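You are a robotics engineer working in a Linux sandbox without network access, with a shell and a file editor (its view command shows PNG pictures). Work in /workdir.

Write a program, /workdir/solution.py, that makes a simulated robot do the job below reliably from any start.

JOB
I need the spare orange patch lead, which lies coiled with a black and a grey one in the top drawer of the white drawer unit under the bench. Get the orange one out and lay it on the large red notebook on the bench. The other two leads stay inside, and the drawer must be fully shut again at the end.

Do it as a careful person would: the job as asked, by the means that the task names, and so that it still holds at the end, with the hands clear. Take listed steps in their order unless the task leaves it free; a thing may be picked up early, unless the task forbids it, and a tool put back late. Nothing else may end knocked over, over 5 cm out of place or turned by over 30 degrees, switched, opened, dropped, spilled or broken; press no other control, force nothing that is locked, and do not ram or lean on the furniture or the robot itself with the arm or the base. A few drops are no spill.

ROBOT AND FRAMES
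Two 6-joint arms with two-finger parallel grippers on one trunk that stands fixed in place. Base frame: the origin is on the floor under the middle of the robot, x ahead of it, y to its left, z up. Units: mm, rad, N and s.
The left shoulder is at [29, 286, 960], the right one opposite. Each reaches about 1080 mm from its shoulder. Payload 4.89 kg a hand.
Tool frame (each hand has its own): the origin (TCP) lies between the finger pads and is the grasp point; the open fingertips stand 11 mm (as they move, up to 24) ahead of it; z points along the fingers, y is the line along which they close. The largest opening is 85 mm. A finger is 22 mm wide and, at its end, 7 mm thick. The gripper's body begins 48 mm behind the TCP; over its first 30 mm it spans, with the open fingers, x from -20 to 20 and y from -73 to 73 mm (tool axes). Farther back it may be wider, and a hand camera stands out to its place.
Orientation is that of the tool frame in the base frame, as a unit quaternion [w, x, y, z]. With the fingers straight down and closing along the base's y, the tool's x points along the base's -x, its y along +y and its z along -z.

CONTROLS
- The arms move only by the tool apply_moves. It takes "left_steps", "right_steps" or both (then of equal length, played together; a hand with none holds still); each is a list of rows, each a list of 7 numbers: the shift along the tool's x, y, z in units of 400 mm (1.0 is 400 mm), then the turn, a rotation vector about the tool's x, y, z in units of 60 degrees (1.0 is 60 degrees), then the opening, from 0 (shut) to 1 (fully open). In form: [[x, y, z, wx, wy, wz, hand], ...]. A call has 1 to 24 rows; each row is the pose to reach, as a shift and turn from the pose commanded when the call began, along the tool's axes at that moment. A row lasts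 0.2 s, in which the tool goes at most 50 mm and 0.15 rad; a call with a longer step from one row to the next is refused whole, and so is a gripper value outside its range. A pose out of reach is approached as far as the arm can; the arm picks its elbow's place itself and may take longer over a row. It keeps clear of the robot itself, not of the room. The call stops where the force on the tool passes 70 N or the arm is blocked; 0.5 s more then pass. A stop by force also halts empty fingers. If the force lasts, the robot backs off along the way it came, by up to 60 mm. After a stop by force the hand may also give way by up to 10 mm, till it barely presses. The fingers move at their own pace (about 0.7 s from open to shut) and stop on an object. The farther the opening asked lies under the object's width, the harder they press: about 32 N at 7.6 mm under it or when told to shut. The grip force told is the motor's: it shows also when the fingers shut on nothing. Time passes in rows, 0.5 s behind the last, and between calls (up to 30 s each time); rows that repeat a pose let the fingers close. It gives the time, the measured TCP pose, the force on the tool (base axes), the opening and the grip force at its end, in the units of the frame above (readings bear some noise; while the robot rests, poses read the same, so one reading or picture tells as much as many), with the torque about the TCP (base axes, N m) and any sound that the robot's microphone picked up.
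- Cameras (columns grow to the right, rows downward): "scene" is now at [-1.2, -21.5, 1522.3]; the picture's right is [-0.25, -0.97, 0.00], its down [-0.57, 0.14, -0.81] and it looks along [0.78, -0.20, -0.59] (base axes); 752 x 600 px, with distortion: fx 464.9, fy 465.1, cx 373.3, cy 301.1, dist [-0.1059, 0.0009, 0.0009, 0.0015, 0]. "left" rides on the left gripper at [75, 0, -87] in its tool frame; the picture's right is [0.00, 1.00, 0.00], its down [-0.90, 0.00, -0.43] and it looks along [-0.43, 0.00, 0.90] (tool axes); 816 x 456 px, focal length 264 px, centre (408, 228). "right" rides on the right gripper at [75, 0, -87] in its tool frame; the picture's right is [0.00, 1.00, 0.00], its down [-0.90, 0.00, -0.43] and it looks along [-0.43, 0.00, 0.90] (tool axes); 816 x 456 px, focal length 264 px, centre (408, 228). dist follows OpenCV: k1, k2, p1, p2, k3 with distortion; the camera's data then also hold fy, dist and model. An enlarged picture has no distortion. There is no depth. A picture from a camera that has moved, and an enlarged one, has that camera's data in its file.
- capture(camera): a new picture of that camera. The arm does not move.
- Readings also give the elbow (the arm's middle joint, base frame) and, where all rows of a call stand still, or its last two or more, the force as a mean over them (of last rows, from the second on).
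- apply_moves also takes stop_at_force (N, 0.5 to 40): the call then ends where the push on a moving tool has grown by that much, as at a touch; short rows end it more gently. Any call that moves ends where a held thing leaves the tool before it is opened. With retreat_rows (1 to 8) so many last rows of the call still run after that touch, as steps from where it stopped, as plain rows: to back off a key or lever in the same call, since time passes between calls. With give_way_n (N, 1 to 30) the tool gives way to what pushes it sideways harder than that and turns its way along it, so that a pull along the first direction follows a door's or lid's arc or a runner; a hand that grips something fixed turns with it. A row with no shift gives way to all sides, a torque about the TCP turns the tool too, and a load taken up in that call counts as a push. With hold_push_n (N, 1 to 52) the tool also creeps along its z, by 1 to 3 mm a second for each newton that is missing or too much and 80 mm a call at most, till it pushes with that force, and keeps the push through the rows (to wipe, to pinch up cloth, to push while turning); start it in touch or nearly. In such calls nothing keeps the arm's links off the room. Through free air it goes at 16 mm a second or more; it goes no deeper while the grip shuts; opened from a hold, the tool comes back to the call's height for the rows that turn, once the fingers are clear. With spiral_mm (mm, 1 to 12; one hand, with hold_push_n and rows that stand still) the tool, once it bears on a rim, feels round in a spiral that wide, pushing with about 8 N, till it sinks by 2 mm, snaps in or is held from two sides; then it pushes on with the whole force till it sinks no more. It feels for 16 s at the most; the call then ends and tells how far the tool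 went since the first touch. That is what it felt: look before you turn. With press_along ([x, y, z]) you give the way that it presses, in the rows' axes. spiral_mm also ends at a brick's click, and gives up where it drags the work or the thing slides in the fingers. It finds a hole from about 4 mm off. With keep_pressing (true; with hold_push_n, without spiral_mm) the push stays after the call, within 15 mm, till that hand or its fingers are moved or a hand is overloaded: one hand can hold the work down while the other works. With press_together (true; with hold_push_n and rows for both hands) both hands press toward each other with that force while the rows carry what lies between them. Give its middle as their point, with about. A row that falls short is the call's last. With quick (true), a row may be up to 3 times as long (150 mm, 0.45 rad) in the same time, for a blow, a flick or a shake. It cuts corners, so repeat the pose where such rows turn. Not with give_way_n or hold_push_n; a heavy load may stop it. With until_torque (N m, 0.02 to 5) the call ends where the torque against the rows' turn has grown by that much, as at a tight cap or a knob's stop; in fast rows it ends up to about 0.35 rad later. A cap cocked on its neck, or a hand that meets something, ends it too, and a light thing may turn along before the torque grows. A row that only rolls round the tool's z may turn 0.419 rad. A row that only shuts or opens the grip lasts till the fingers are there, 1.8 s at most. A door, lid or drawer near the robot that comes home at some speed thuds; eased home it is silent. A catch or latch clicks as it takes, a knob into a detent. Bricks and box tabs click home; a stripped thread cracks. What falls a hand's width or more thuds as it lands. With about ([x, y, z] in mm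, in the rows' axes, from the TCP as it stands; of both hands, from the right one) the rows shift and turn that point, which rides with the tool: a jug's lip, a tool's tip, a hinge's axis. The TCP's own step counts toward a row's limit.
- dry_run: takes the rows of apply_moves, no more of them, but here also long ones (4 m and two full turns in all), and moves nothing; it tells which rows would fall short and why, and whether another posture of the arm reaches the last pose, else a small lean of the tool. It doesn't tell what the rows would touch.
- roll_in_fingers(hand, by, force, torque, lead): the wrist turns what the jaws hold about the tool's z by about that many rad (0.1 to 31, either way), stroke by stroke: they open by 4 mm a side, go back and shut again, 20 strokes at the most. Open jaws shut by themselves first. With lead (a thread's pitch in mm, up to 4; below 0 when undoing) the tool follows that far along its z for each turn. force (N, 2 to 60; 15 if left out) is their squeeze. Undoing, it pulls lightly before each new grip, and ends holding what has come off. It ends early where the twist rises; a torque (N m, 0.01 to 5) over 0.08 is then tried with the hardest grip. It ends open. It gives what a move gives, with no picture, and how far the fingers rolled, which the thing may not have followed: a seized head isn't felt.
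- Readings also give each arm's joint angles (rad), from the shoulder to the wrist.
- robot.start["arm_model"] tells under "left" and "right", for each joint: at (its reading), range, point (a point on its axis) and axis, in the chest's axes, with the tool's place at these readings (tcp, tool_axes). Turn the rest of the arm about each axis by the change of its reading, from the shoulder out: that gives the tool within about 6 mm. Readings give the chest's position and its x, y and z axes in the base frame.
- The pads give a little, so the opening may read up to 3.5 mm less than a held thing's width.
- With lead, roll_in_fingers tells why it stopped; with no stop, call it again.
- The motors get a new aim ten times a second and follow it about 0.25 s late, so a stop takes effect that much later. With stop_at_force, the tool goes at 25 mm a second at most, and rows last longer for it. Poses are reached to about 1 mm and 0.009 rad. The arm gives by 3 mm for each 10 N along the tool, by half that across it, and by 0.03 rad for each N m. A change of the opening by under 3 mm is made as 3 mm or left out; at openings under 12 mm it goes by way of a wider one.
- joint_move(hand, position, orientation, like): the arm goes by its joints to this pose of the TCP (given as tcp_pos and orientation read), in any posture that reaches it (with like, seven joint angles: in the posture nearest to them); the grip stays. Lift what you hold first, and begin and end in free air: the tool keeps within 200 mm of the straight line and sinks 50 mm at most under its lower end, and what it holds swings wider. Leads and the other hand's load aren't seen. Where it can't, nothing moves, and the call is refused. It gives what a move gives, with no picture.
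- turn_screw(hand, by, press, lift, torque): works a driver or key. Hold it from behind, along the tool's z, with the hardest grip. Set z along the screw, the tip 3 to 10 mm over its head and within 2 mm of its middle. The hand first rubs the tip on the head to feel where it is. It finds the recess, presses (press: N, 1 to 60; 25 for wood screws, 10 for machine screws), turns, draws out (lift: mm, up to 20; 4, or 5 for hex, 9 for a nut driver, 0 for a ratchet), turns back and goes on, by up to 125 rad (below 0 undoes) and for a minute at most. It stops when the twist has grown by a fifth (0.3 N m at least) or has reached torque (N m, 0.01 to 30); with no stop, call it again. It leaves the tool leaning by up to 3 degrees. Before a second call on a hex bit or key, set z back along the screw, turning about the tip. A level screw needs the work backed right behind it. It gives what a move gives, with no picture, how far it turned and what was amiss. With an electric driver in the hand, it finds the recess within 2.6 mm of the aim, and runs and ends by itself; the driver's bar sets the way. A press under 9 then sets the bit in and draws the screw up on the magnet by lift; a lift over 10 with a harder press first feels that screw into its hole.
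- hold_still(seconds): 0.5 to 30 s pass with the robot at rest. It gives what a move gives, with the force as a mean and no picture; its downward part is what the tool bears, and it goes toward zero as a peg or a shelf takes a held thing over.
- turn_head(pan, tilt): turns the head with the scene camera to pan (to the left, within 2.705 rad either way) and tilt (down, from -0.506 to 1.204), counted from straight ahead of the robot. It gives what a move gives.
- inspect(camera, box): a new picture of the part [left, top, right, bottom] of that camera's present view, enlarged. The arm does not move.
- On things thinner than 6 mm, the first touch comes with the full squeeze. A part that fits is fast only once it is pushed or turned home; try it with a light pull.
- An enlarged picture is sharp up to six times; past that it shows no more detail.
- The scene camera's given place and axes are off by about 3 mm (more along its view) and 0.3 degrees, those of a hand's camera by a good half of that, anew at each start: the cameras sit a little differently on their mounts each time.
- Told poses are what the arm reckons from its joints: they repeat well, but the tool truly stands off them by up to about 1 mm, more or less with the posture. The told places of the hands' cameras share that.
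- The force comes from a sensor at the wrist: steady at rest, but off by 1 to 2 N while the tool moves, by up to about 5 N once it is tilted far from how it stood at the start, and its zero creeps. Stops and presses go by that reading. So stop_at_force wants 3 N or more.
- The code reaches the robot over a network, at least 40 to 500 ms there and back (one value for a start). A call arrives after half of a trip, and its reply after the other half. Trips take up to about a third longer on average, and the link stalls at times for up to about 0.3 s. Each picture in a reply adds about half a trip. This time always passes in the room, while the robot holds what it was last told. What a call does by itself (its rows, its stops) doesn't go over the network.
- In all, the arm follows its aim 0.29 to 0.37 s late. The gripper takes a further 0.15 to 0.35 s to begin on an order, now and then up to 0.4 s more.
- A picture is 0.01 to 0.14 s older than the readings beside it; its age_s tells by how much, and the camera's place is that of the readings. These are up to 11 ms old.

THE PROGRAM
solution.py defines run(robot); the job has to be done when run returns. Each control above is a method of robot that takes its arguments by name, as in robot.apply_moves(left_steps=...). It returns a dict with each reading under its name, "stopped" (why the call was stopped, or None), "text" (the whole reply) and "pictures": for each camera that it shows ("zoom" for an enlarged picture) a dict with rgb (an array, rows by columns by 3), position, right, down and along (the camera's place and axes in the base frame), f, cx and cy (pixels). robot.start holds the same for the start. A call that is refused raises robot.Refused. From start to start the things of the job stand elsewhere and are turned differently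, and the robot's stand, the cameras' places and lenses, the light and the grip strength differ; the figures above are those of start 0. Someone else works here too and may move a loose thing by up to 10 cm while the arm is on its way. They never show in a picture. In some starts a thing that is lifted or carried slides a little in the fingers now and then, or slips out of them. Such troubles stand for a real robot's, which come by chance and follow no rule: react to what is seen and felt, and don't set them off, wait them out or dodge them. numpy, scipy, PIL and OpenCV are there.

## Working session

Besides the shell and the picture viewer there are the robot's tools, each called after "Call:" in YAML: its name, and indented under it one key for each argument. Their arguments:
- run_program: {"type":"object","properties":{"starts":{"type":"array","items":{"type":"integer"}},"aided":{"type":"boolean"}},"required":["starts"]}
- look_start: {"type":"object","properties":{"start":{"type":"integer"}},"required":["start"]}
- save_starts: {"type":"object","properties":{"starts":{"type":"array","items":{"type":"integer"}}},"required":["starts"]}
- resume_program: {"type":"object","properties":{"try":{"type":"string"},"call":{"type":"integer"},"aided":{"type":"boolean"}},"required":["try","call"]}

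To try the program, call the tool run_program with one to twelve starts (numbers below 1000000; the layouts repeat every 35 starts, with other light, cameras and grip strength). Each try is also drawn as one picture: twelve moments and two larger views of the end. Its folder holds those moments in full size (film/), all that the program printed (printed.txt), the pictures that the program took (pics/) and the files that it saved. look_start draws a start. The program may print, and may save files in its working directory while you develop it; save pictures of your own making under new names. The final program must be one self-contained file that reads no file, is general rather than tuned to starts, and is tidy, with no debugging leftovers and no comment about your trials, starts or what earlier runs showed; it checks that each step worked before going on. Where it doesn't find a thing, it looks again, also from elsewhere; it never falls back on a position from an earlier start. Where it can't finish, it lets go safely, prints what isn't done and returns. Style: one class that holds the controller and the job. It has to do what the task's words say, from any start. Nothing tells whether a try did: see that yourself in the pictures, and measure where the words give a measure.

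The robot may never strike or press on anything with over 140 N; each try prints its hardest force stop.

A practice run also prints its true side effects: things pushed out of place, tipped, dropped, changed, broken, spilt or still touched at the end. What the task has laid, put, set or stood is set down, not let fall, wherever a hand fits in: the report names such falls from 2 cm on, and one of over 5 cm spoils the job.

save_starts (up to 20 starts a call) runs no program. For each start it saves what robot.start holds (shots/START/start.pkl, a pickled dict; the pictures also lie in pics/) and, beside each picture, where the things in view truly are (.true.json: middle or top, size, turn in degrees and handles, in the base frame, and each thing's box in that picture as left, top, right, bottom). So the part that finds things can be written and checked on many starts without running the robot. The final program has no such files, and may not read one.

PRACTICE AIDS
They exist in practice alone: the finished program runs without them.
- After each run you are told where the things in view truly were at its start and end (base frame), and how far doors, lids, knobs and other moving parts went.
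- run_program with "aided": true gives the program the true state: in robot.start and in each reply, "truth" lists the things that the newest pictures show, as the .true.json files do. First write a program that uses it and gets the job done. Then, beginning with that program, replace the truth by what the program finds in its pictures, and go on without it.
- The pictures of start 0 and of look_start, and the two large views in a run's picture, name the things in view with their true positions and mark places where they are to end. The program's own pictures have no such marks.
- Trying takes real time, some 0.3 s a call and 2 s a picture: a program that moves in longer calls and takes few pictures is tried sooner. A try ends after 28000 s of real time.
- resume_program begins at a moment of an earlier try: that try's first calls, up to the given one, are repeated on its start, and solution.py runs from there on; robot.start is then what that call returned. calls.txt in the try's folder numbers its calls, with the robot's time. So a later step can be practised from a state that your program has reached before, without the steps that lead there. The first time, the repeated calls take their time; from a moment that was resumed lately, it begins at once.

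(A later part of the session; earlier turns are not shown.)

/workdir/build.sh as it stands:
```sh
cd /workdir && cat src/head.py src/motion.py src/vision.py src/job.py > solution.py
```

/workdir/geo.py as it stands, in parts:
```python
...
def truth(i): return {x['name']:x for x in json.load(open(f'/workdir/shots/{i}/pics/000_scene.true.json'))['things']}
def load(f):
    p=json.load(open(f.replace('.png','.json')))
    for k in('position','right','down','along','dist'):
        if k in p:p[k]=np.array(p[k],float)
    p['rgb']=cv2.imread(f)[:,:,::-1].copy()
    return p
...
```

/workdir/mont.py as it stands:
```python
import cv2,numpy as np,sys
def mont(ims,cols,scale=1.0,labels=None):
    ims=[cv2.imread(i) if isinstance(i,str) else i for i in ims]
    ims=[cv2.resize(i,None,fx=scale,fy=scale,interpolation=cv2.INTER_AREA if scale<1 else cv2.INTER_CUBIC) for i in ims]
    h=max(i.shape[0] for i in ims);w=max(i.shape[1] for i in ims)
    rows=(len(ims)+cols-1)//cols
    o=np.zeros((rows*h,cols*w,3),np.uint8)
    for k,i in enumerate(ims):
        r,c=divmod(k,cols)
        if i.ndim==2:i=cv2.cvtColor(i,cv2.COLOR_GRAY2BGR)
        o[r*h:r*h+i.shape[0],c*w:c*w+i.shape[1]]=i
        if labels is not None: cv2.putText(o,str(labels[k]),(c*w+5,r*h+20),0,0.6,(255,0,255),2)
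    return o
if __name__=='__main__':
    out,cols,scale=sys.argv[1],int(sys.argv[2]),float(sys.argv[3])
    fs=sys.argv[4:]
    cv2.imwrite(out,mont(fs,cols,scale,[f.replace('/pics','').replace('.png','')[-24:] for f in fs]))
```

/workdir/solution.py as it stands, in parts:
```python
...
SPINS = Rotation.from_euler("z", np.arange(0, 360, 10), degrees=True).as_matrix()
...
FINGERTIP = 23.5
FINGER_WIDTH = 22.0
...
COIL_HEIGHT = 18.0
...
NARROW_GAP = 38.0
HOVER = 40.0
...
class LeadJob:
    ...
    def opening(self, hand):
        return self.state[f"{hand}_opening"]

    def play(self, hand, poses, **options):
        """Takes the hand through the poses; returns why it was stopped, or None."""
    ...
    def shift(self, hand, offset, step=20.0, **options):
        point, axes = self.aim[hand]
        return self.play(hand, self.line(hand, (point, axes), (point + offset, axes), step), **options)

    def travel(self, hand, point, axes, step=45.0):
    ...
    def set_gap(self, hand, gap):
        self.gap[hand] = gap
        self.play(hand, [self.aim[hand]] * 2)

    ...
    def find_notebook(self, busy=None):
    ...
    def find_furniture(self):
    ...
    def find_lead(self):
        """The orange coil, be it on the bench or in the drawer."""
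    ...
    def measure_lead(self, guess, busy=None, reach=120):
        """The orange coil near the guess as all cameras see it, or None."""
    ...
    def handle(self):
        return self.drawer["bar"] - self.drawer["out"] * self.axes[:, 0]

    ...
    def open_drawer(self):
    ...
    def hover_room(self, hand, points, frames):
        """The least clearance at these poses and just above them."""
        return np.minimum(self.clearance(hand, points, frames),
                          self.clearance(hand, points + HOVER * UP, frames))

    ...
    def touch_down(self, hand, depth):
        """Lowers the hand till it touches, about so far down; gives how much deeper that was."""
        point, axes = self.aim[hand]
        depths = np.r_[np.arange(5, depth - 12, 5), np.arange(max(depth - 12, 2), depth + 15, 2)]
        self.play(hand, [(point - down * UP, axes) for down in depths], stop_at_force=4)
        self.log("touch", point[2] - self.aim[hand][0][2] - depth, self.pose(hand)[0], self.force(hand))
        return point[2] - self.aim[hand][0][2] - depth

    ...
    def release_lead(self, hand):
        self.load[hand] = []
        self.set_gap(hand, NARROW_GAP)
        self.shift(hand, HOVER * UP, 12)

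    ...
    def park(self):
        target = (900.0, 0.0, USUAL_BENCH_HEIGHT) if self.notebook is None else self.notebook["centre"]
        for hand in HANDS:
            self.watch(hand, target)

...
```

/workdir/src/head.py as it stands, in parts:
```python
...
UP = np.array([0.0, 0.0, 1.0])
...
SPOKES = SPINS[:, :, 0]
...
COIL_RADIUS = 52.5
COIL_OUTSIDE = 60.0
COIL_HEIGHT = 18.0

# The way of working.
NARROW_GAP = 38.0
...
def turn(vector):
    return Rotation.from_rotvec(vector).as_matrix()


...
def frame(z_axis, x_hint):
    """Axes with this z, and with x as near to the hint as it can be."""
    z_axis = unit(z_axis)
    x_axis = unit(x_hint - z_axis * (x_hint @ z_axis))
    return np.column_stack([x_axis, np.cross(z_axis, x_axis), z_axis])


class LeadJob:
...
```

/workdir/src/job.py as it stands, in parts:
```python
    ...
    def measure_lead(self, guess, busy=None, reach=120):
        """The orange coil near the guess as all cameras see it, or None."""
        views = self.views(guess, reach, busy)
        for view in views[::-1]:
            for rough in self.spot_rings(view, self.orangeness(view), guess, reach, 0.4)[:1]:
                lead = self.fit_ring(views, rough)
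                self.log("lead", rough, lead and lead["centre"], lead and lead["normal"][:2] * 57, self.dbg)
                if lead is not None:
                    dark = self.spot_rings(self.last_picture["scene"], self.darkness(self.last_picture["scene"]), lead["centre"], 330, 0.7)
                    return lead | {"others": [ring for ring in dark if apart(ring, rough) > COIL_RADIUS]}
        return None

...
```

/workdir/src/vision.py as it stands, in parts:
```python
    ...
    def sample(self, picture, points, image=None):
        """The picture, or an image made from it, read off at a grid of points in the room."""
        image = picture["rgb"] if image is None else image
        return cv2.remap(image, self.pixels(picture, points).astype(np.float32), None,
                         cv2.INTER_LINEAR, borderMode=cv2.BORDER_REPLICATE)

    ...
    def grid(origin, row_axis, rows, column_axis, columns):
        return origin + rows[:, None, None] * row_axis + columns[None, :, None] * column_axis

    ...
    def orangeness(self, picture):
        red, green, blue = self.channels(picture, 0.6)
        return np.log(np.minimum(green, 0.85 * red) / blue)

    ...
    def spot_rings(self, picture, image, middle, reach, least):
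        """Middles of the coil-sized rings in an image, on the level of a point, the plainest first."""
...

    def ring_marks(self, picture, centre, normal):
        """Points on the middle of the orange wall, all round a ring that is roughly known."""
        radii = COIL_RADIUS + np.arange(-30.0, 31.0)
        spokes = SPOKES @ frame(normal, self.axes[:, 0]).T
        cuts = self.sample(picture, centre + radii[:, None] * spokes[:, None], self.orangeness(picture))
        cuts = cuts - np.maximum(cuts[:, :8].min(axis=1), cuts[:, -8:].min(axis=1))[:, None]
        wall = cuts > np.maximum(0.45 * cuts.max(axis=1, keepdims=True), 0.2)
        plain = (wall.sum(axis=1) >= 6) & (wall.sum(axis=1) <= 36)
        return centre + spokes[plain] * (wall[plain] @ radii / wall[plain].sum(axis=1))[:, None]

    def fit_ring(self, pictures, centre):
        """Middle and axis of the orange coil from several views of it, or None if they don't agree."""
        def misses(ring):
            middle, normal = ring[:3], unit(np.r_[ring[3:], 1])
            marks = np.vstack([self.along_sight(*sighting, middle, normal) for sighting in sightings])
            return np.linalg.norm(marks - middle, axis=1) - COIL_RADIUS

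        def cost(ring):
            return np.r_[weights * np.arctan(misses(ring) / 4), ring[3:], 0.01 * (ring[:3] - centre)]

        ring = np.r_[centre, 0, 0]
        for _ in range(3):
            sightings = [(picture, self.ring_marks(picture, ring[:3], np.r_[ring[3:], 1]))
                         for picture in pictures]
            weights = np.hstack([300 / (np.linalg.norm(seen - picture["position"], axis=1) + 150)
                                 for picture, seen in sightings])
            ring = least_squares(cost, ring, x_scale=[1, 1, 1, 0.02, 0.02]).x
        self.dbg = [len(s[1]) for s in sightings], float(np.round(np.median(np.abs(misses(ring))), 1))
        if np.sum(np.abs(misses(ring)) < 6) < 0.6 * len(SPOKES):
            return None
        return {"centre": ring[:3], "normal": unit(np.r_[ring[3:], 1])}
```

Call:
run_program:
  starts: [0,1,3,8,17,19]

```text
start 0: the program ran to its end; ended at 153 s after 107 calls; force stops 0; side effects: none; picture: runs/011_start0/film.png
truly, at the start (base frame, mm): notebook middle [959.0, -189.0, 766.0], turned 128.0 degrees; top pedestal drawer middle [1106.0, -70.0, 503.0], slid to 0.0 (shut 0.0, open 455.0)
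truly, at the end (base frame, mm): coiled patch lead middle [956.0, -189.0, 782.0], turned -74.0 degrees; notebook middle [959.0, -189.0, 766.0], turned 128.0 degrees; top pedestal drawer middle [1106.0, -70.0, 503.0], slid to 0.0 (shut 0.0, open 455.0)
truly, parts that move: top pedestal drawer slides from 0 (shut) to 455 (open) mm: 0 at the start, 0 to 433.7 on the way, 0 at the end; middle pedestal drawer slides from 0 (shut) to 455 (open) mm: 0 at the start, 0 to 0 on the way, 0 at the end; ink pad lid turns from 0 (shut) to 115 (open) degrees: -0 at the start, -0 to -0 on the way, -0 at the end
done 151.8

start 1: the program ran to its end; ended at 159 s after 128 calls; force stops 0; side effects: none; picture: runs/011_start1/film.png
truly, at the start (base frame, mm): notebook middle [942.0, 149.0, 766.0], turned 90.0 degrees; top pedestal drawer middle [1106.0, -70.0, 503.0], slid to 0.0 (shut 0.0, open 455.0)
truly, at the end (base frame, mm): coiled patch lead middle [954.0, 161.0, 782.0], turned -22.0 degrees; notebook middle [942.0, 149.0, 766.0], turned 90.0 degrees; top pedestal drawer middle [1106.0, -70.0, 503.0], slid to 0.0 (shut 0.0, open 455.0)
truly, parts that move: top pedestal drawer slides from 0 (shut) to 455 (open) mm: 0 at the start, 0 to 432 on the way, 0 at the end; middle pedestal drawer slides from 0 (shut) to 455 (open) mm: 0 at the start, 0 to 0 on the way, 0 at the end; ink pad lid turns from 0 (shut) to 115 (open) degrees: -0 at the start, -0 to -0 on the way, -0 at the end; pick tin lid turns from 0 (shut) to 115 (open) degrees: -0 at the start, -0 to -0 on the way, -0 at the end; depth knob turns from 0 (shut) to 300 (open) degrees: 127 at the start, 127 to 127 on the way, 127 at the end; rate knob turns from 0 (shut) to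 300 (open) degrees: 90 at the start, 90 to 90 on the way, 90 at the end; chorus pedal footswitch slides from 0 (shut) to 4 (open) mm: -0 at the start, -0 to -0 on the way, -0 at the end
done 157.9

start 3: the program ran to its end; ended at 153 s after 103 calls; force stops 0; side effects: none; picture: runs/011_start3/film.png
truly, at the start (base frame, mm): notebook middle [899.0, -12.0, 766.0], turned 147.0 degrees; top pedestal drawer middle [1056.0, -70.0, 503.0], slid to 0.0 (shut 0.0, open 455.0)
truly, at the end (base frame, mm): coiled patch lead middle [899.0, -11.0, 782.0], turned -31.0 degrees; notebook middle [899.0, -12.0, 766.0], turned 147.0 degrees; top pedestal drawer middle [1056.0, -70.0, 503.0], slid to 0.0 (shut 0.0, open 455.0)
truly, parts that move: top pedestal drawer slides from 0 (shut) to 455 (open) mm: 0 at the start, 0 to 384.6 on the way, 0 at the end; middle pedestal drawer slides from 0 (shut) to 455 (open) mm: 0 at the start, 0 to 0 on the way, 0 at the end; ink pad lid turns from 0 (shut) to 115 (open) degrees: -0 at the start, -0 to -0 on the way, -0 at the end; pick tin lid turns from 0 (shut) to 115 (open) degrees: -0 at the start, -0 to -0 on the way, -0 at the end; chorus pedal footswitch slides from 0 (shut) to 4 (open) mm: -0 at the start, -0 to -0 on the way, -0 at the end; depth knob turns from 0 (shut) to 300 (open) degrees: 127 at the start, 127 to 127 on the way, 127 at the end
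done 151.2

start 8: the program ran to its end; ended at 152 s after 109 calls; force stops 0; side effects: none; picture: runs/011_start8/film.png
truly, at the start (base frame, mm): notebook middle [1011.0, -26.0, 766.0], turned 130.0 degrees; top pedestal drawer middle [1156.0, -70.0, 503.0], slid to 0.0 (shut 0.0, open 455.0)
truly, at the end (base frame, mm): coiled patch lead middle [999.0, -16.0, 782.0], turned -28.0 degrees; notebook middle [1011.0, -26.0, 766.0], turned 130.0 degrees; top pedestal drawer middle [1156.0, -70.0, 503.0], slid to -0.0 (shut 0.0, open 455.0)
truly, parts that move: top pedestal drawer slides from 0 (shut) to 455 (open) mm: 0 at the start, 0 to 455 on the way, -0 at the end; middle pedestal drawer slides from 0 (shut) to 455 (open) mm: 0 at the start, 0 to 0 on the way, 0 at the end; ink pad lid turns from 0 (shut) to 115 (open) degrees: -0 at the start, -0 to -0 on the way, -0 at the end; pick tin lid turns from 0 (shut) to 115 (open) degrees: -0 at the start, -0 to -0 on the way, -0 at the end; chorus pedal footswitch slides from 0 (shut) to 4 (open) mm: -0 at the start, -0 to -0 on the way, -0 at the end; depth knob turns from 0 (shut) to 300 (open) degrees: 127 at the start, 127 to 127 on the way, 127 at the end; rate knob turns from 0 (shut) to 300 (open) degrees: 90 at the start, 90 to 90 on the way, 90 at the end
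done 150.8

start 17: the program ran to its end; ended at 260 s after 179 calls; force stops 0; side effects: none; picture: runs/011_start17/film.png
truly, at the start (base frame, mm): notebook middle [1033.0, 29.0, 766.0], turned 11.0 degrees; top pedestal drawer middle [1156.0, -120.0, 503.0], slid to 0.0 (shut 0.0, open 455.0)
truly, at the end (base frame, mm): coiled patch lead middle [1044.0, 34.0, 782.0], turned 13.0 degrees; notebook middle [1033.0, 29.0, 766.0], turned 11.0 degrees; top pedestal drawer middle [1156.0, -120.0, 503.0], slid to -0.0 (shut 0.0, open 455.0)
truly, parts that move: top pedestal drawer slides from 0 (shut) to 455 (open) mm: 0 at the start, 0 to 455 on the way, -0 at the end; middle pedestal drawer slides from 0 (shut) to 455 (open) mm: 0 at the start, 0 to 0 on the way, 0 at the end; ink pad lid turns from 0 (shut) to 115 (open) degrees: -0 at the start, -0 to -0 on the way, -0 at the end; pick tin lid turns from 0 (shut) to 115 (open) degrees: -0 at the start, -0 to -0 on the way, -0 at the end; depth knob turns from 0 (shut) to 300 (open) degrees: 127 at the start, 127 to 127 on the way, 127 at the end; chorus pedal footswitch slides from 0 (shut) to 4 (open) mm: -0 at the start, -0 to -0 on the way, -0 at the end; rate knob turns from 0 (shut) to 300 (open) degrees: 90 at the start, 90 to 90 on the way, 90 at the end
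Trying again: the fingers did not get hold of the lead
Trying again: the orange lead is no longer where it was
Trying again: the fingers did not get hold of the lead
done 259.0

start 19: the program ran to its end; ended at 176 s after 107 calls; force stops 0; side effects: none; picture: runs/011_start19/film.png
truly, at the start (base frame, mm): notebook middle [917.0, 151.0, 766.0], turned 164.0 degrees; top pedestal drawer middle [1056.0, -70.0, 503.0], slid to 0.0 (shut 0.0, open 455.0)
truly, at the end (base frame, mm): coiled patch lead middle [915.0, 145.0, 782.0], turned -23.0 degrees; notebook middle [917.0, 151.0, 766.0], turned 164.0 degrees; top pedestal drawer middle [1056.0, -70.0, 503.0], slid to 0.0 (shut 0.0, open 455.0)
truly, parts that move: top pedestal drawer slides from 0 (shut) to 455 (open) mm: 0 at the start, 0 to 380.8 on the way, 0 at the end; middle pedestal drawer slides from 0 (shut) to 455 (open) mm: 0 at the start, 0 to 0 on the way, 0 at the end; ink pad lid turns from 0 (shut) to 115 (open) degrees: -0 at the start, -0 to -0 on the way, -0 at the end; pick tin lid turns from 0 (shut) to 115 (open) degrees: -0 at the start, -0 to -0 on the way, -0 at the end; depth knob turns from 0 (shut) to 300 (open) degrees: 127 at the start, 127 to 127 on the way, 127 at the end; chorus pedal footswitch slides from 0 (shut) to 4 (open) mm: -0 at the start, -0 to -0 on the way, -0 at the end; rate knob turns from 0 (shut) to 300 (open) degrees: 90 at the start, 90 to 90 on the way, 90 at the end
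done 174.4
```

```bash
cd /workdir && for s in 1 8 17; do echo == $s; cat runs/011_start$s/log.txt; done
```

```text
== 1
10 notebook [942.1 151.5 770. ] [215.6 154.8] 3
10 unit [867.5 -60.7 511.7] 3 422.0 -0.2 763.5 844.7
19 bar [865.  -72.4 521. ] (0.33, 172)
26 handle 11.5 [-3.5 -0.8  0. ]
29 slide 30.0 [3.6 0.6 1.4] 11.5 None
34 slide 390.0 [ 2.4 -2.  -0.8] 11.5 None
38 slide 435.0 [ 2.7 -2.6 -1.1] 11.5 None
51 notebook [942.  151.2 769.8] [210.7 151.5] 3
56 lead [ 708.7 -157.9  504. ] [ 713.6 -164.2  498.6] [-2.7  1.8] ([36, 32, 33], 1.9)
56 overhang inf
56 plan -5.8 left [-45.5  26.3  14.5] lean 0.0
63 lead [ 711.6 -162.2  498.6] [ 713.  -163.7  498.3] [-0.2  0.8] ([17, 25, 31], 1.2)
69 touch -0.7 [ 668.6 -137.1  513.5] [-0.8 -0.3  0.8]
72 grip 19.2 [-0.1 -0.9  2. ]
74 lead [ 709.  -161.7  538.3] [ 711.  -164.7  537.4] [2.  0.5] ([16, 28, 26], 1.9)
74 hold [-1.9 -1.3  0.8] 18.9
74 lay -1.3 [891.9 162.  798. ]
85 notebook [942.4 119.7 804.8] [222.4 152.4] 3
88 lead [940.  153.2 820.9] [942.  150.9 820.8] [1.5 0.7] ([26, 35, 25], 1.5)
88 hold [-0.3 -0.   0.1] 18.9
88 lay -0.0 [892.3 130.8 832.7]
91 notebook [952.1 160.9 763. ] [200.2 143.6] 2
93 lead [940.4 121.7 855.5] [942.4 119.3 854.2] [1.8 2.7] ([29, 32, 24], 2.5)
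93 hold [-0.4  0.1  1.3] 18.9
93 lay -0.9 [902.  172.4 793.8]
97 notebook [952.2 162.2 762.6] [213.4 156.1] 2
100 lead [950.1 160.9 815.4] [951.7 161.1 816.8] [1.3 0.7] ([29, 34, 24], 1.4)
100 hold [ 0.1 -0.4 -1.4] 18.9
100 lay -0.9 [902.5 173.5 790.1]
105 touch -7.7 [903.1 173.8 797.8] [ 0.3 -0.1  0.7]
116 notebook [942.2 151.  769.8] [212.5 152.3] 3
119 lead [956.3 159.  779. ] [954.7 161.3 780.5] [0.2 1. ] ([35, 36, 34], 1.5)
119 overhang -5.9
130 handle 11.5 [ 2.2 -0.6  0.9]
132 slide 415.0 [-3.9 -1.9  3.3] 11.5 None
138 slide 25.0 [-2.3  3.   3.8] 11.5 None
141 slide 3.3 [-2.1 -0.9  3.4] 11.5 stopped in row 15 (right hand): the forc
146 shut -1.4 [865.7 -72.4 521.7]
154 notebook [942.6 151.1 769.8] [211.3 151.4] 3
158 lead [954.7 159.1 779. ] [954.5 161.7 780.7] [0.1 0.9] ([35, 36, 34], 1.5)
158 overhang -5.1
== 8
10 notebook [1010.6  -21.6  770.2] [219.5 154.2] 3
10 unit [926.5 -62.  508.6] 3 421.6 -0.0 763.7 897.6
19 bar [914.4 -71.5 518. ] (0.28, 180)
26 handle 11.6 [-2.2  0.4  0. ]
30 slide 30.0 [ 4.4  0.2 -0.8] 11.6 None
35 slide 425.0 [ 5.3  0.1 -1.2] 11.6 None
38 slide 455.8 [ 2.7  0.4 -0.3] 11.6 stopped in row 11 (right hand): the forc
50 notebook [1010.7  -22.5  768.2] [213.6 150.4] 3
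56 lead [ 738.4 -169.4  501. ] [ 741.3 -171.4  498.8] [-1.3  1.7] ([36, 27, 33], 1.3)
56 overhang inf
56 plan 3.4 right [-38.8  36.   16.9] lean 28.0
65 lead [ 737.3 -167.4  498.8] [ 741.4 -170.2  501.3] [-1.9  2.1] ([17, 26, 26], 1.3)
70 touch 2.6 [ 702.5 -134.4  515.6] [-0.2  0.3 -0.2]
73 grip 17.2 [1.1 0.2 0.6]
76 lead [ 727.4 -156.2  541.3] [ 740.8 -165.9  529.2] [ -3.6 -13.2] ([16, 24, 23], 1.8)
76 hold [-3.6 -3.6 11.8] 18.1
76 lay 1.7 [967.5   2.  818.6]
87 notebook [999.  -14.4 776.4] [223.3 159.6] 2
89 lead [1006.7  -10.5  831.2] [1010.6  -22.6  832.5] [ -2.6 -11.1] ([20, 24, 28], 2.1)
89 hold [ 0.6 -0.  -1.2] 17.6
89 lay 0.9 [955.9  10.2 823. ]
95 touch 4.2 [955.3  10.  818.8] [-0.5  0.  -1.6]
108 notebook [1010.8  -22.8  769. ] [212.  148.9] 3
112 lead [1000.8  -18.8  779.2] [999.3 -13.9 781.1] [0.3 1.1] ([35, 36, 34], 1.1)
112 overhang -0.2
122 handle 11.6 [ 0.1 -0.4 -0.5]
125 slide 435.8 [-4.   0.8 -1.1] 11.6 None
130 slide 25.0 [-1.2  0.8 -0.7] 11.6 None
134 slide 1.4 [-0.3  1.6 -1. ] 11.6 stopped in row 17 (right hand): the forc
139 shut -0.0 [914.4 -70.5 518. ]
147 notebook [1011.5  -21.2  767.1] [213.4 150.3] 3
151 lead [1001.5  -19.2  779.2] [999.7 -13.8 781.2] [0.3 0.9] ([35, 36, 34], 1.3)
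151 overhang -1.9
== 17
10 notebook [1033.3   31.   770. ] [168.1 217.1] 3
10 unit [ 926.  -115.8  505.3] 3 419.1 0.0 763.5 894.0
20 bar [ 915.9 -120.5  515.6] (0.33, 178)
27 handle 11.6 [0.1 0.1 1.6]
31 slide 30.0 [3.  0.2 0.2] 11.6 None
36 slide 425.0 [ 3.2  0.3 -0.5] 11.6 None
39 slide 455.4 [ 0.8 -0.6 -0.4] 11.6 stopped in row 12 (right hand): the forc
52 notebook [1033.1   30.8  770.3] [163.9 211.2] 3
58 lead [ 737.9 -216.5  498.6] [ 737.7 -216.   500.4] [-0.9  1.8] ([34, 32, 34], 1.1)
58 overhang inf
58 plan 11.7 left [-53.3   0.2  15.8] lean 42.0
66 lead [ 739.7 -220.   500.4] [ 738.8 -217.8  501.7] [-3.4  3. ] ([21, 29, 25], 1.0)
72 touch 3.0 [ 687.2 -217.8  514.5] [ 1.5 -1.5  2.5]
75 grip 23.7 [ 1.7 -1.5  2.8]
91 notebook [1032.9   31.1  770.2] [163.  210.7] 3
97 lead [ 733.9 -216.5  498.6] [ 734.4 -216.2  500.3] [-0.9  1.7] ([34, 32, 34], 1.1)
97 overhang inf
97 plan 13.5 left [-34.2  41.   15.8] lean 42.0
104 lead [ 672.4 -204.2  500.3] [ 672.1 -202.4  503. ] [-3.1  2.3] ([27, 30, 27], 1.5)
119 notebook [1033.1   30.9  770.1] [163.  210.7] 3
125 lead [ 669.9 -200.5  498.6] [ 671.  -201.   499.3] [-0.6  0.9] ([34, 33, 34], 1.0)
125 overhang inf
125 plan 11.9 left [-52.5   9.4  15.8] lean 42.0
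133 lead [ 671.  -205.   499.3] [ 671.4 -202.4  500.9] [-3.5  1.5] ([19, 31, 26], 0.6)
139 touch 2.1 [ 618.5 -193.3  514.6] [ 1.4 -1.4  3.5]
142 grip 23.1 [ 1.  -2.   3.7]
158 notebook [1033.1   31.   770.2] [162.5 210.4] 3
164 lead [ 663.9 -202.5  498.6] [ 664.2 -203.2  499.1] [-0.7  1. ] ([34, 33, 34], 0.9)
164 overhang inf
164 plan 14.0 left [-26.5  46.3  15.8] lean 42.0
171 lead [ 662.2 -207.2  499.1] [ 664.6 -204.8  500.4] [-1.9  2.4] ([28, 28, 27], 1.0)
177 touch 1.7 [ 638.5 -158.2  514.5] [ 2.3 -2.   5. ]
180 grip 20.4 [ 2.1 -1.4  4.8]
183 lead [ 658.6 -208.8  540.4] [ 660.4 -205.9  539.6] [1. 7.] ([25, 26, 26], 1.0)
183 hold [2.4 1.9 3.2] 19.2
183 lay 1.7 [982.6  17.3 802.4]
195 notebook [1041.6   36.5  766.4] [171.8 210.6] 2
197 lead [1035.1   29.   826.5] [1032.1   31.9  825.2] [-6.7  5.3] ([25, 33, 26], 2.8)
197 hold [-1.8  0.4  0.1] 19.2
197 lay 0.1 [995.4  13.5 801.4]
203 touch -3.5 [995.9  13.2 804.9] [ 0.2 -1.2  1.6]
213 notebook [1033.5   31.1  770.1] [164.7 212. ] 3
218 lead [1043.5   33.1  779. ] [1040.8   37.5  781.9] [-0.7  1.2] ([35, 35, 34], 1.6)
218 overhang -14.0
229 handle 11.2 [-3.  -0.3 -0.1]
232 slide 435.4 [-5.1  1.9 -0.6] 11.2 None
238 slide 25.0 [-5.4 13.1 -0.4] 11.2 None
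242 slide -1.9 [-2.4  1.8 -0.1] 11.2 stopped in row 17 (right hand): the forc
247 shut -0.0 [ 915.9 -119.5  515.6]
255 notebook [1032.8   30.7  770.4] [164.1 211.1] 3
259 lead [1042.8   32.7  779. ] [1040.6   37.4  782. ] [-0.7  1.3] ([35, 35, 34], 1.7)
259 overhang -13.2
```

View /workdir/runs/011_start17/film.png

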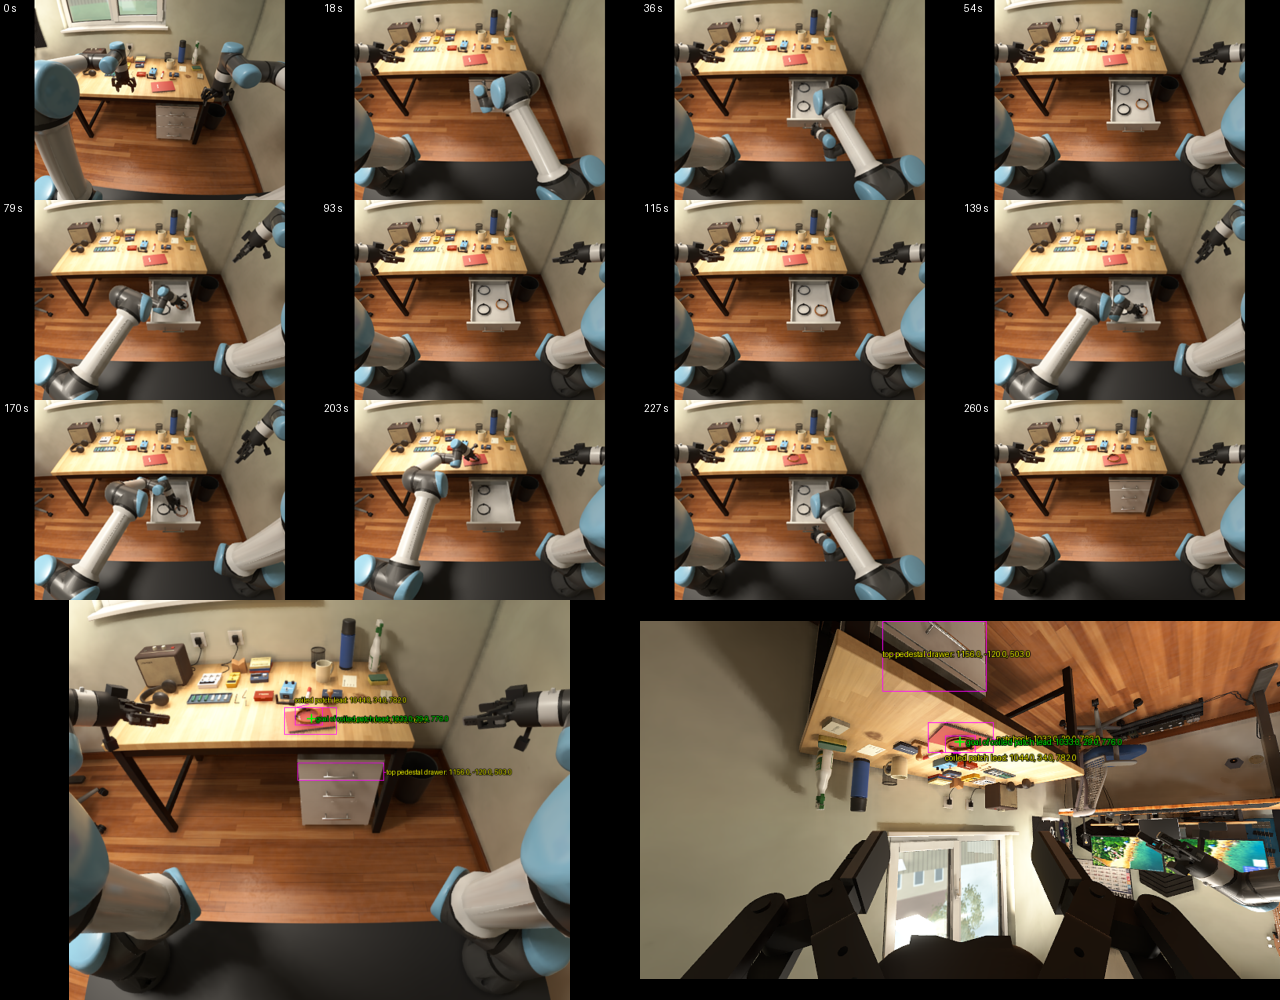

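```bash
cd /workdir && sed -n 44,75p runs/011_start17/calls.txt | cut -c1-220; ls runs/011_start17/pics/*left.png runs/011_start8/pics/*right.png; python mont.py tmp/a.png 2 1 $(ls runs/011_start17/pics/*left.png | sed -n 2,7p) $(ls runs/011_start8/pics/*right.png | sed -n 2,3p)
```

```text
44 66.9 s capture
45 68.2 s apply_moves
46 72.2 s apply_moves
47 73.3 s apply_moves
48 75.2 s apply_moves
49 77.0 s apply_moves
50 79.0 s apply_moves
51 80.7 s apply_moves
52 82.8 s apply_moves
53 87.6 s apply_moves
54 87.8 s capture
55 89.3 s apply_moves
56 91.2 s apply_moves
57 91.5 s inspect
58 91.8 s inspect
59 92.1 s inspect
60 92.5 s capture
61 94.8 s apply_moves
62 97.1 s apply_moves
63 97.3 s inspect
64 97.6 s inspect
65 97.9 s inspect
66 103.2 s apply_moves
67 104.5 s apply_moves
68 104.7 s inspect
69 105.0 s inspect
70 105.2 s capture
71 106.8 s apply_moves
72 108.4 s apply_moves
73 110.5 s apply_moves
74 115.2 s apply_moves
75 115.4 s capture
runs/011_start17/pics/000_left.png
runs/011_start17/pics/053_left.png
runs/011_start17/pics/084_left.png
runs/011_start17/pics/107_left.png
runs/011_start17/pics/136_left.png
runs/011_start17/pics/146_left.png
runs/011_start17/pics/154_left.png
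runs/011_start17/pics/158_left.png
runs/011_start8/pics/000_right.png
runs/011_start8/pics/052_right.png
runs/011_start8/pics/063_right.png
runs/011_start8/pics/071_right.png
runs/011_start8/pics/075_right.png
```

View /workdir/tmp/a.png

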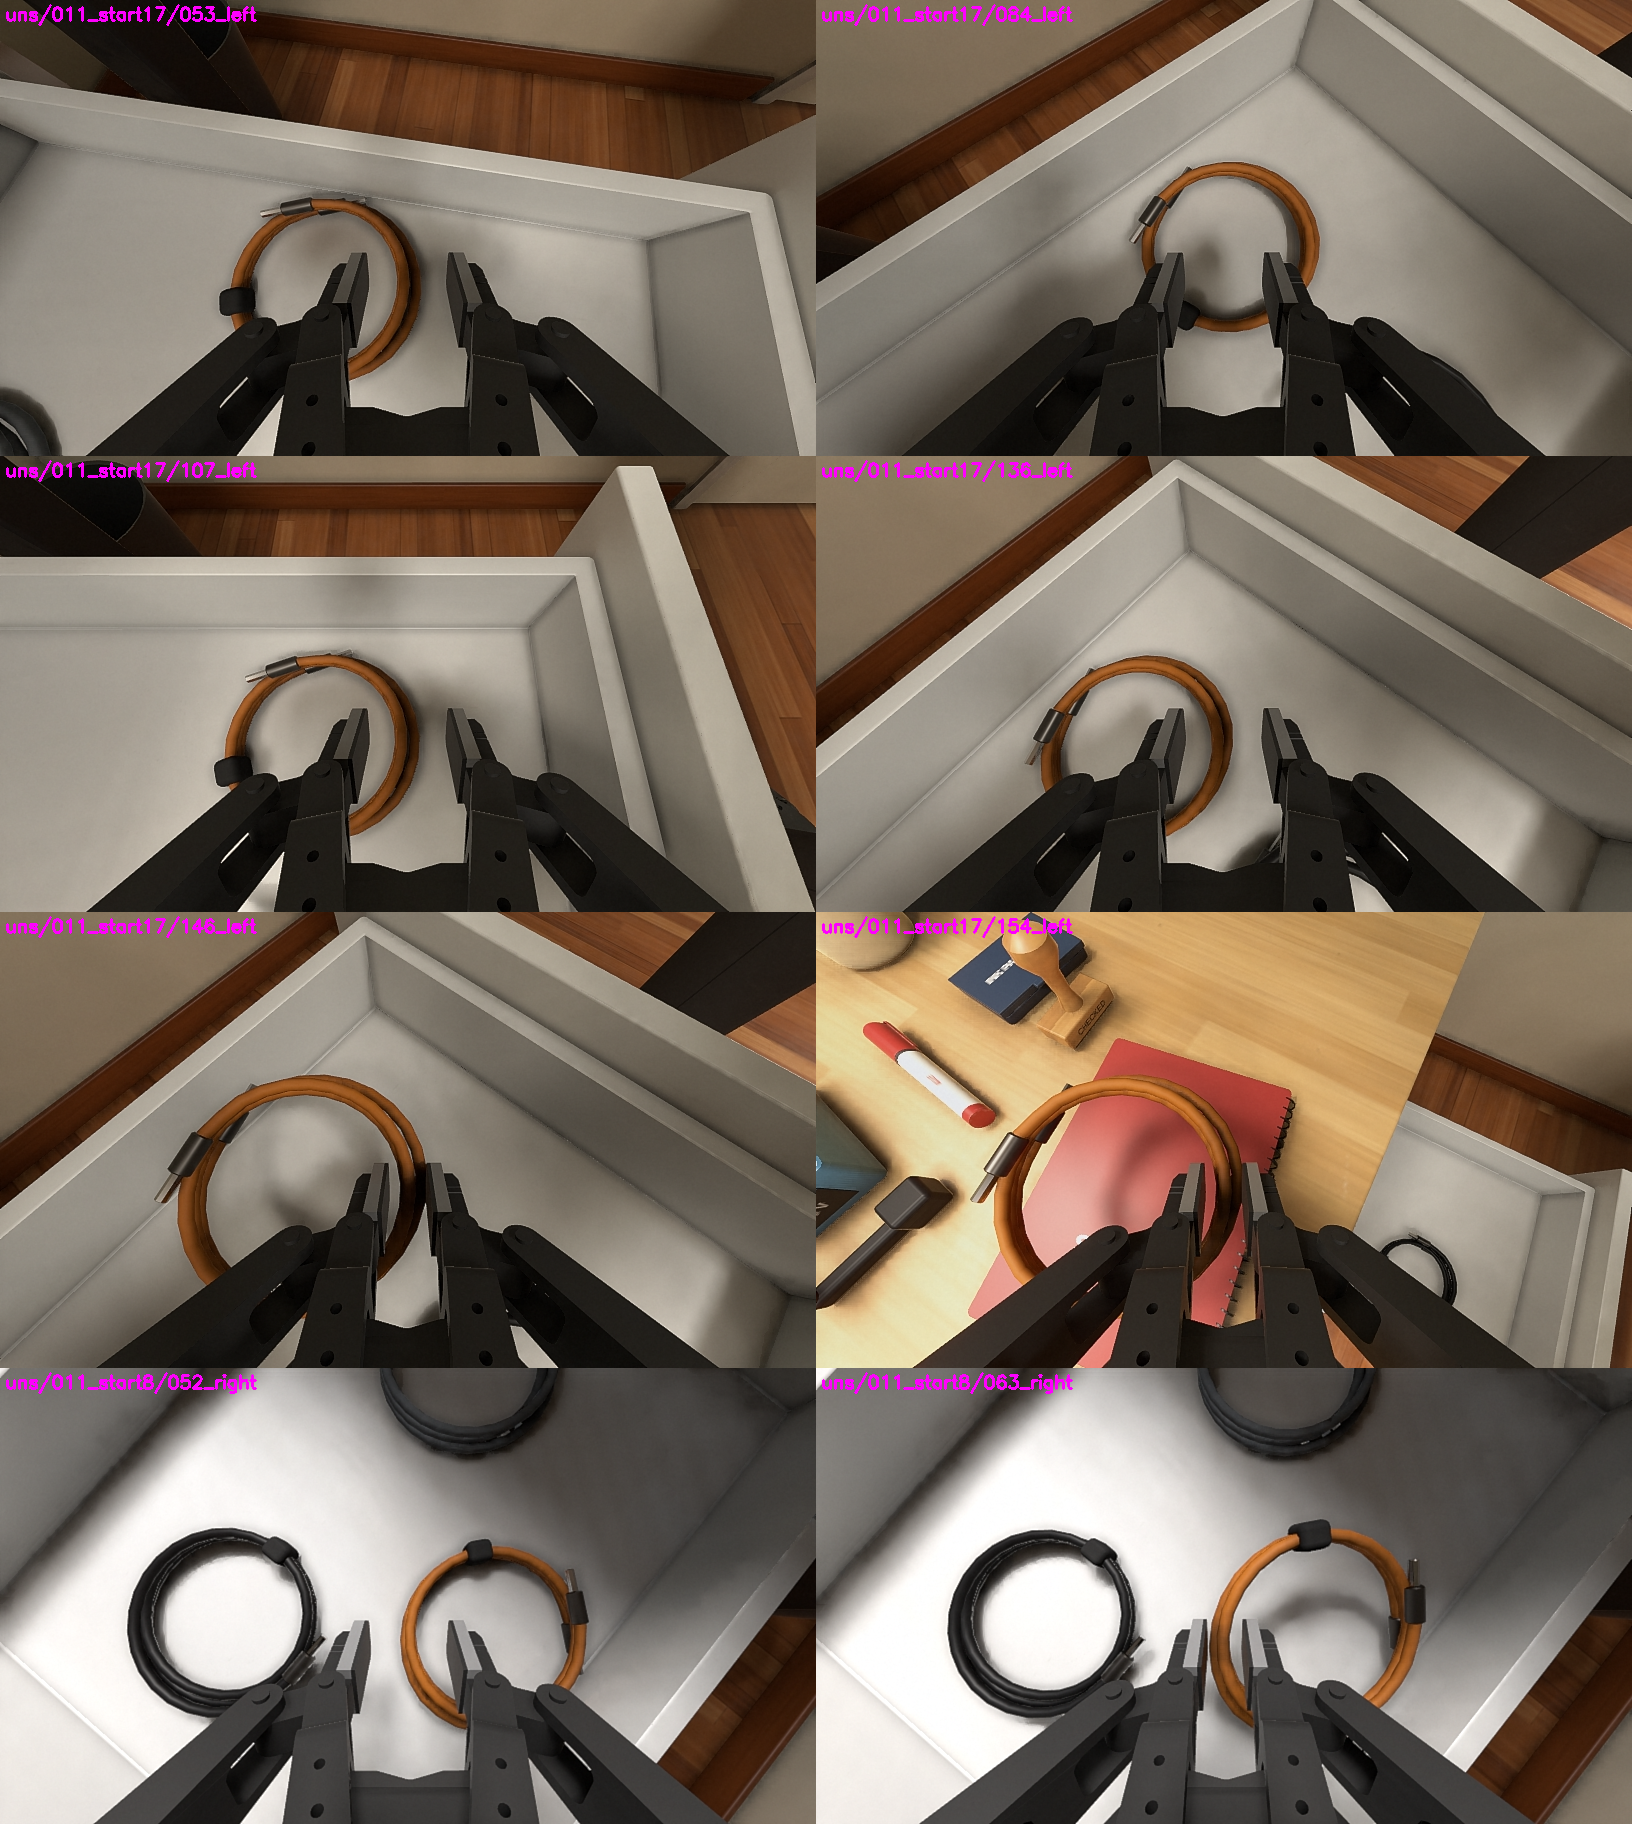

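```bash
cd /workdir && python - <<'EOF'
s=open('src/vision.py').read()
a=s.index("    def ring_marks");b=s.index("    def fit_ring")
s=s[:a]+'''    def wall_cuts(self, picture, centre, spokes):
        """How much more orange than its ground the picture is across a ring's wall, by spoke."""
        cuts = self.sample(picture, centre + WALL_RADII[:, None] * spokes[:, None], self.orangeness(picture))
        return cuts - np.maximum(cuts[:, :8].min(axis=1), cuts[:, -8:].min(axis=1))[:, None]

    def ring_marks(self, picture, centre, normal):
        """Points on the middle of the orange wall, all round a ring that is roughly known."""
        spokes = SPOKES @ frame(normal, SPOKES[0]).T
        cuts = self.wall_cuts(picture, centre, spokes)
        wall = cuts > np.maximum(0.45 * cuts.max(axis=1, keepdims=True), 0.2)
        plain = (wall.sum(axis=1) >= 6) & (wall.sum(axis=1) <= 36)
        return centre + spokes[plain] * (wall[plain] @ WALL_RADII / wall[plain].sum(axis=1))[:, None]

    def spot_tie(self, pictures, centre):
        """The way from the coil's middle to its tie, which hides the orange from every side."""
        spokes = turn(np.outer(np.radians(np.arange(0, 360, 3)), UP))[:, :, 0]
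        orange = [self.wall_cuts(picture, centre, spokes).max(axis=1) for picture in pictures]
        orange = np.max([shown / max(np.median(shown), 0.2) for shown in orange], axis=0)
        return spokes[ndimage.uniform_filter1d(orange, 3, mode="wrap").argmin()]

'''+s[b:]
open('src/vision.py','w').write(s)
h=open('src/head.py').read()
h=h.replace("COIL_HEIGHT = 18.0\n","COIL_HEIGHT = 18.0\nWALL_RADII = COIL_RADIUS + np.arange(-30.0, 31.0)\n")
open('src/head.py','w').write(h)
j=open('src/job.py').read()
j=j.replace('''return lead | {"others":''','''return lead | {"tie": self.spot_tie(views, lead["centre"]), "others":''')
open('src/job.py','w').write(j)
EOF
sh build.sh
cat > tt.py <<'EOF'
from solution import *
import geo,glob
from mont import mont
j=LeadJob.__new__(LeadJob);j.axes=np.eye(3);ims=[]
for d in sorted(glob.glob('runs/010_*')):
    i=int(d.split('start')[1]);T=geo.truth(i);H=np.array(T['top pedestal drawer']['handles'][0])
    P=[geo.load(f) for f in sorted(glob.glob(d+'/pics/*.png'))[3:]]
    V=[P[11],P[13],P[15]]
    r=j.fit_ring(V,j.spot_rings(V[0],j.orangeness(V[0]),np.r_[H[0]-200,H[1],499],300,.5)[0])
    t=j.spot_tie(V,r['centre']);sp=np.arange(-90,90,.7)
    for v in V:
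        im=j.sample(v,j.grid(r['centre'],np.eye(3)[1],sp,np.eye(3)[0],sp))[:,:,::-1].copy()
        cv2.circle(im,tuple(((t[:2]*80+90)/.7).astype(int)),5,(0,255,0),-1);ims.append(im)
cv2.imwrite('tmp/a.png',mont(ims,9,.7))
EOF
python tt.py
```

```text
(no output)
```

View /workdir/tmp/a.png

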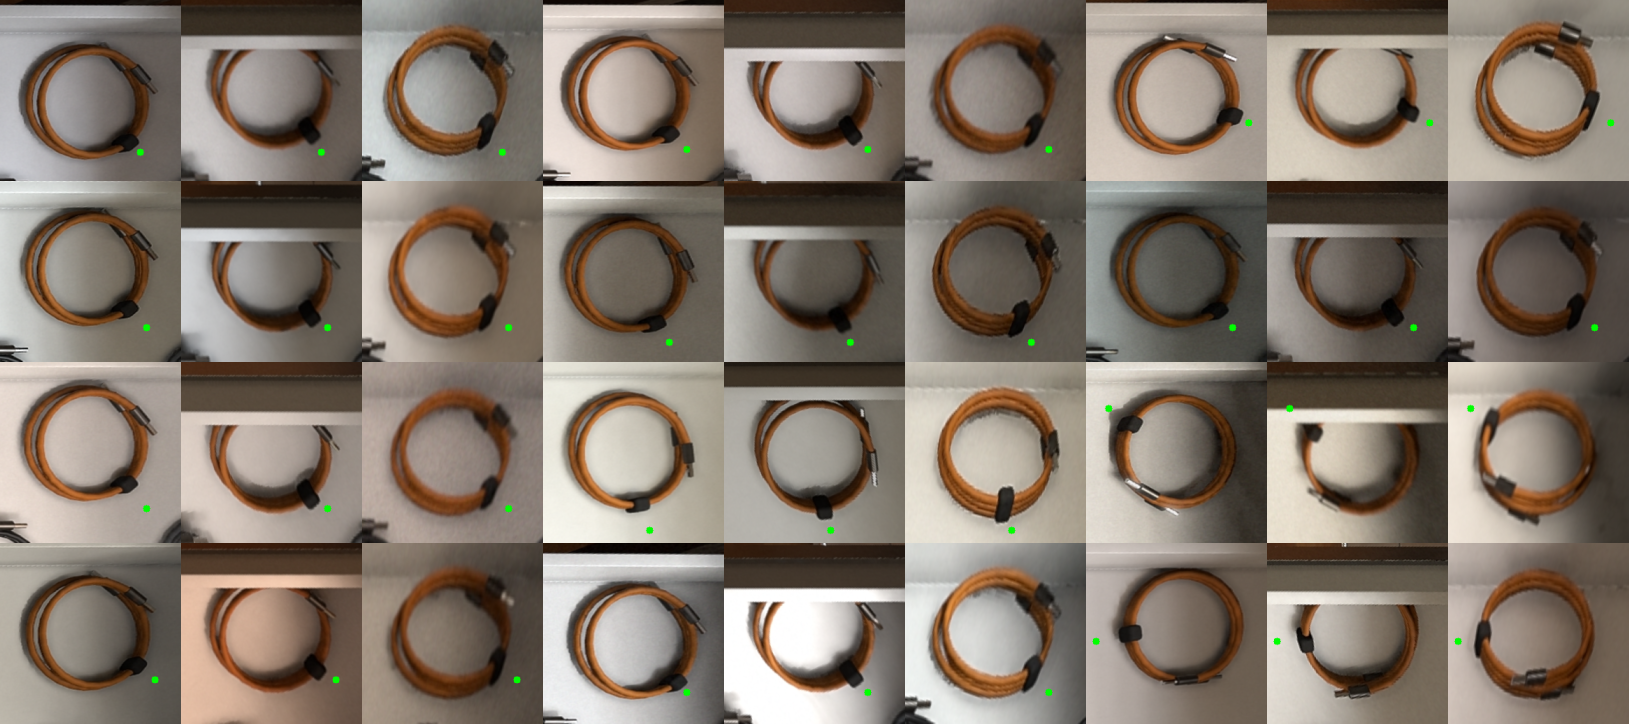

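```bash
cd /workdir && cp solution.py tmp/sol_v1.py && cat >> solution.py <<'EOF'


def run(robot):
    j=LeadJob(robot)
    j.park();j.find_notebook();j.find_furniture();j.open_drawer();j.park()
    lead=j.find_lead()
    y=j.drawer['bar'][1]
    leans=(42,14) if y<-95 else (28,0) if y<-45 else (0,35)
    hand='left';out=open('exp.txt','w')
    home=j.handle()+[300,-75,-17]
    for lean in np.radians(leans):
      for k in range(12):
        axes = frame(np.array([np.sin(lean), 0, -np.cos(lean)]), SPOKES[0])
        height = FINGERTIP * np.cos(lean) + FINGER_WIDTH / 2 * abs(np.sin(lean)) - COIL_HEIGHT / 2
        offset = np.array([-0.6 * FINGERTIP * np.sin(lean), -COIL_RADIUS, height])
        S=SPINS[27];o,a=S@offset,S@axes
        j.gap[hand]=NARROW_GAP
        if j.hover_room(hand,lead['centre']+o,a)[0]<-8: print('no room',lead['centre']);return
        j.travel(hand,lead['centre']+o+HOVER*UP,a)
        ang=np.degrees(np.arctan2(np.cross(lead['tie'],o)[2],lead['tie']@o))
        line='lean %.0f ang %4.0f'%(np.degrees(lean),ang)
        try:
            j.touch_down(hand,HOVER);j.shift(hand,UP);j.set_gap(hand,0.0);line+=' w %.1f'%j.opening(hand)
            held=(lead['centre']-j.aim[hand][0])@a
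            if j.shift(hand,HOVER*UP,8):raise RuntimeError('slip at lift')
            j.travel(hand,home+SPINS[29]@offset+90*UP,SPINS[29]@axes,25)
            j.travel(hand,home+SPINS[30]@offset+HOVER*UP,SPINS[30]@axes,25)
            p,a=j.aim[hand]
            m=j.measure_lead(p+a@held,hand)
            line+=' -> %.1f dz %.1f tilt %.1f'%(j.opening(hand),(m['centre']-p-a@held)[2],np.degrees(np.arccos(m['normal'][2])))
            j.touch_down(hand,HOVER)
        except RuntimeError as e:
            line+=' FAIL '+str(e)[:60]
            j.release_lead(hand)
            lead=j.measure_lead(home,hand)
            a0=frame(-UP,SPOKES[0]);o0=np.array([0,-52.5,14.5])
            j.travel(hand,lead['centre']+SPINS[25]@o0+HOVER*UP,SPINS[25]@a0);j.touch_down(hand,HOVER);j.shift(hand,UP);j.set_gap(hand,0.0)
            j.play(hand,j.line(hand,j.aim[hand],(home+SPINS[28]@o0+6*UP,SPINS[28]@a0),8))
        j.release_lead(hand)
        lead=j.measure_lead(home,hand)
        print(line,file=out,flush=True)
EOF
```

```text
(no output)
```

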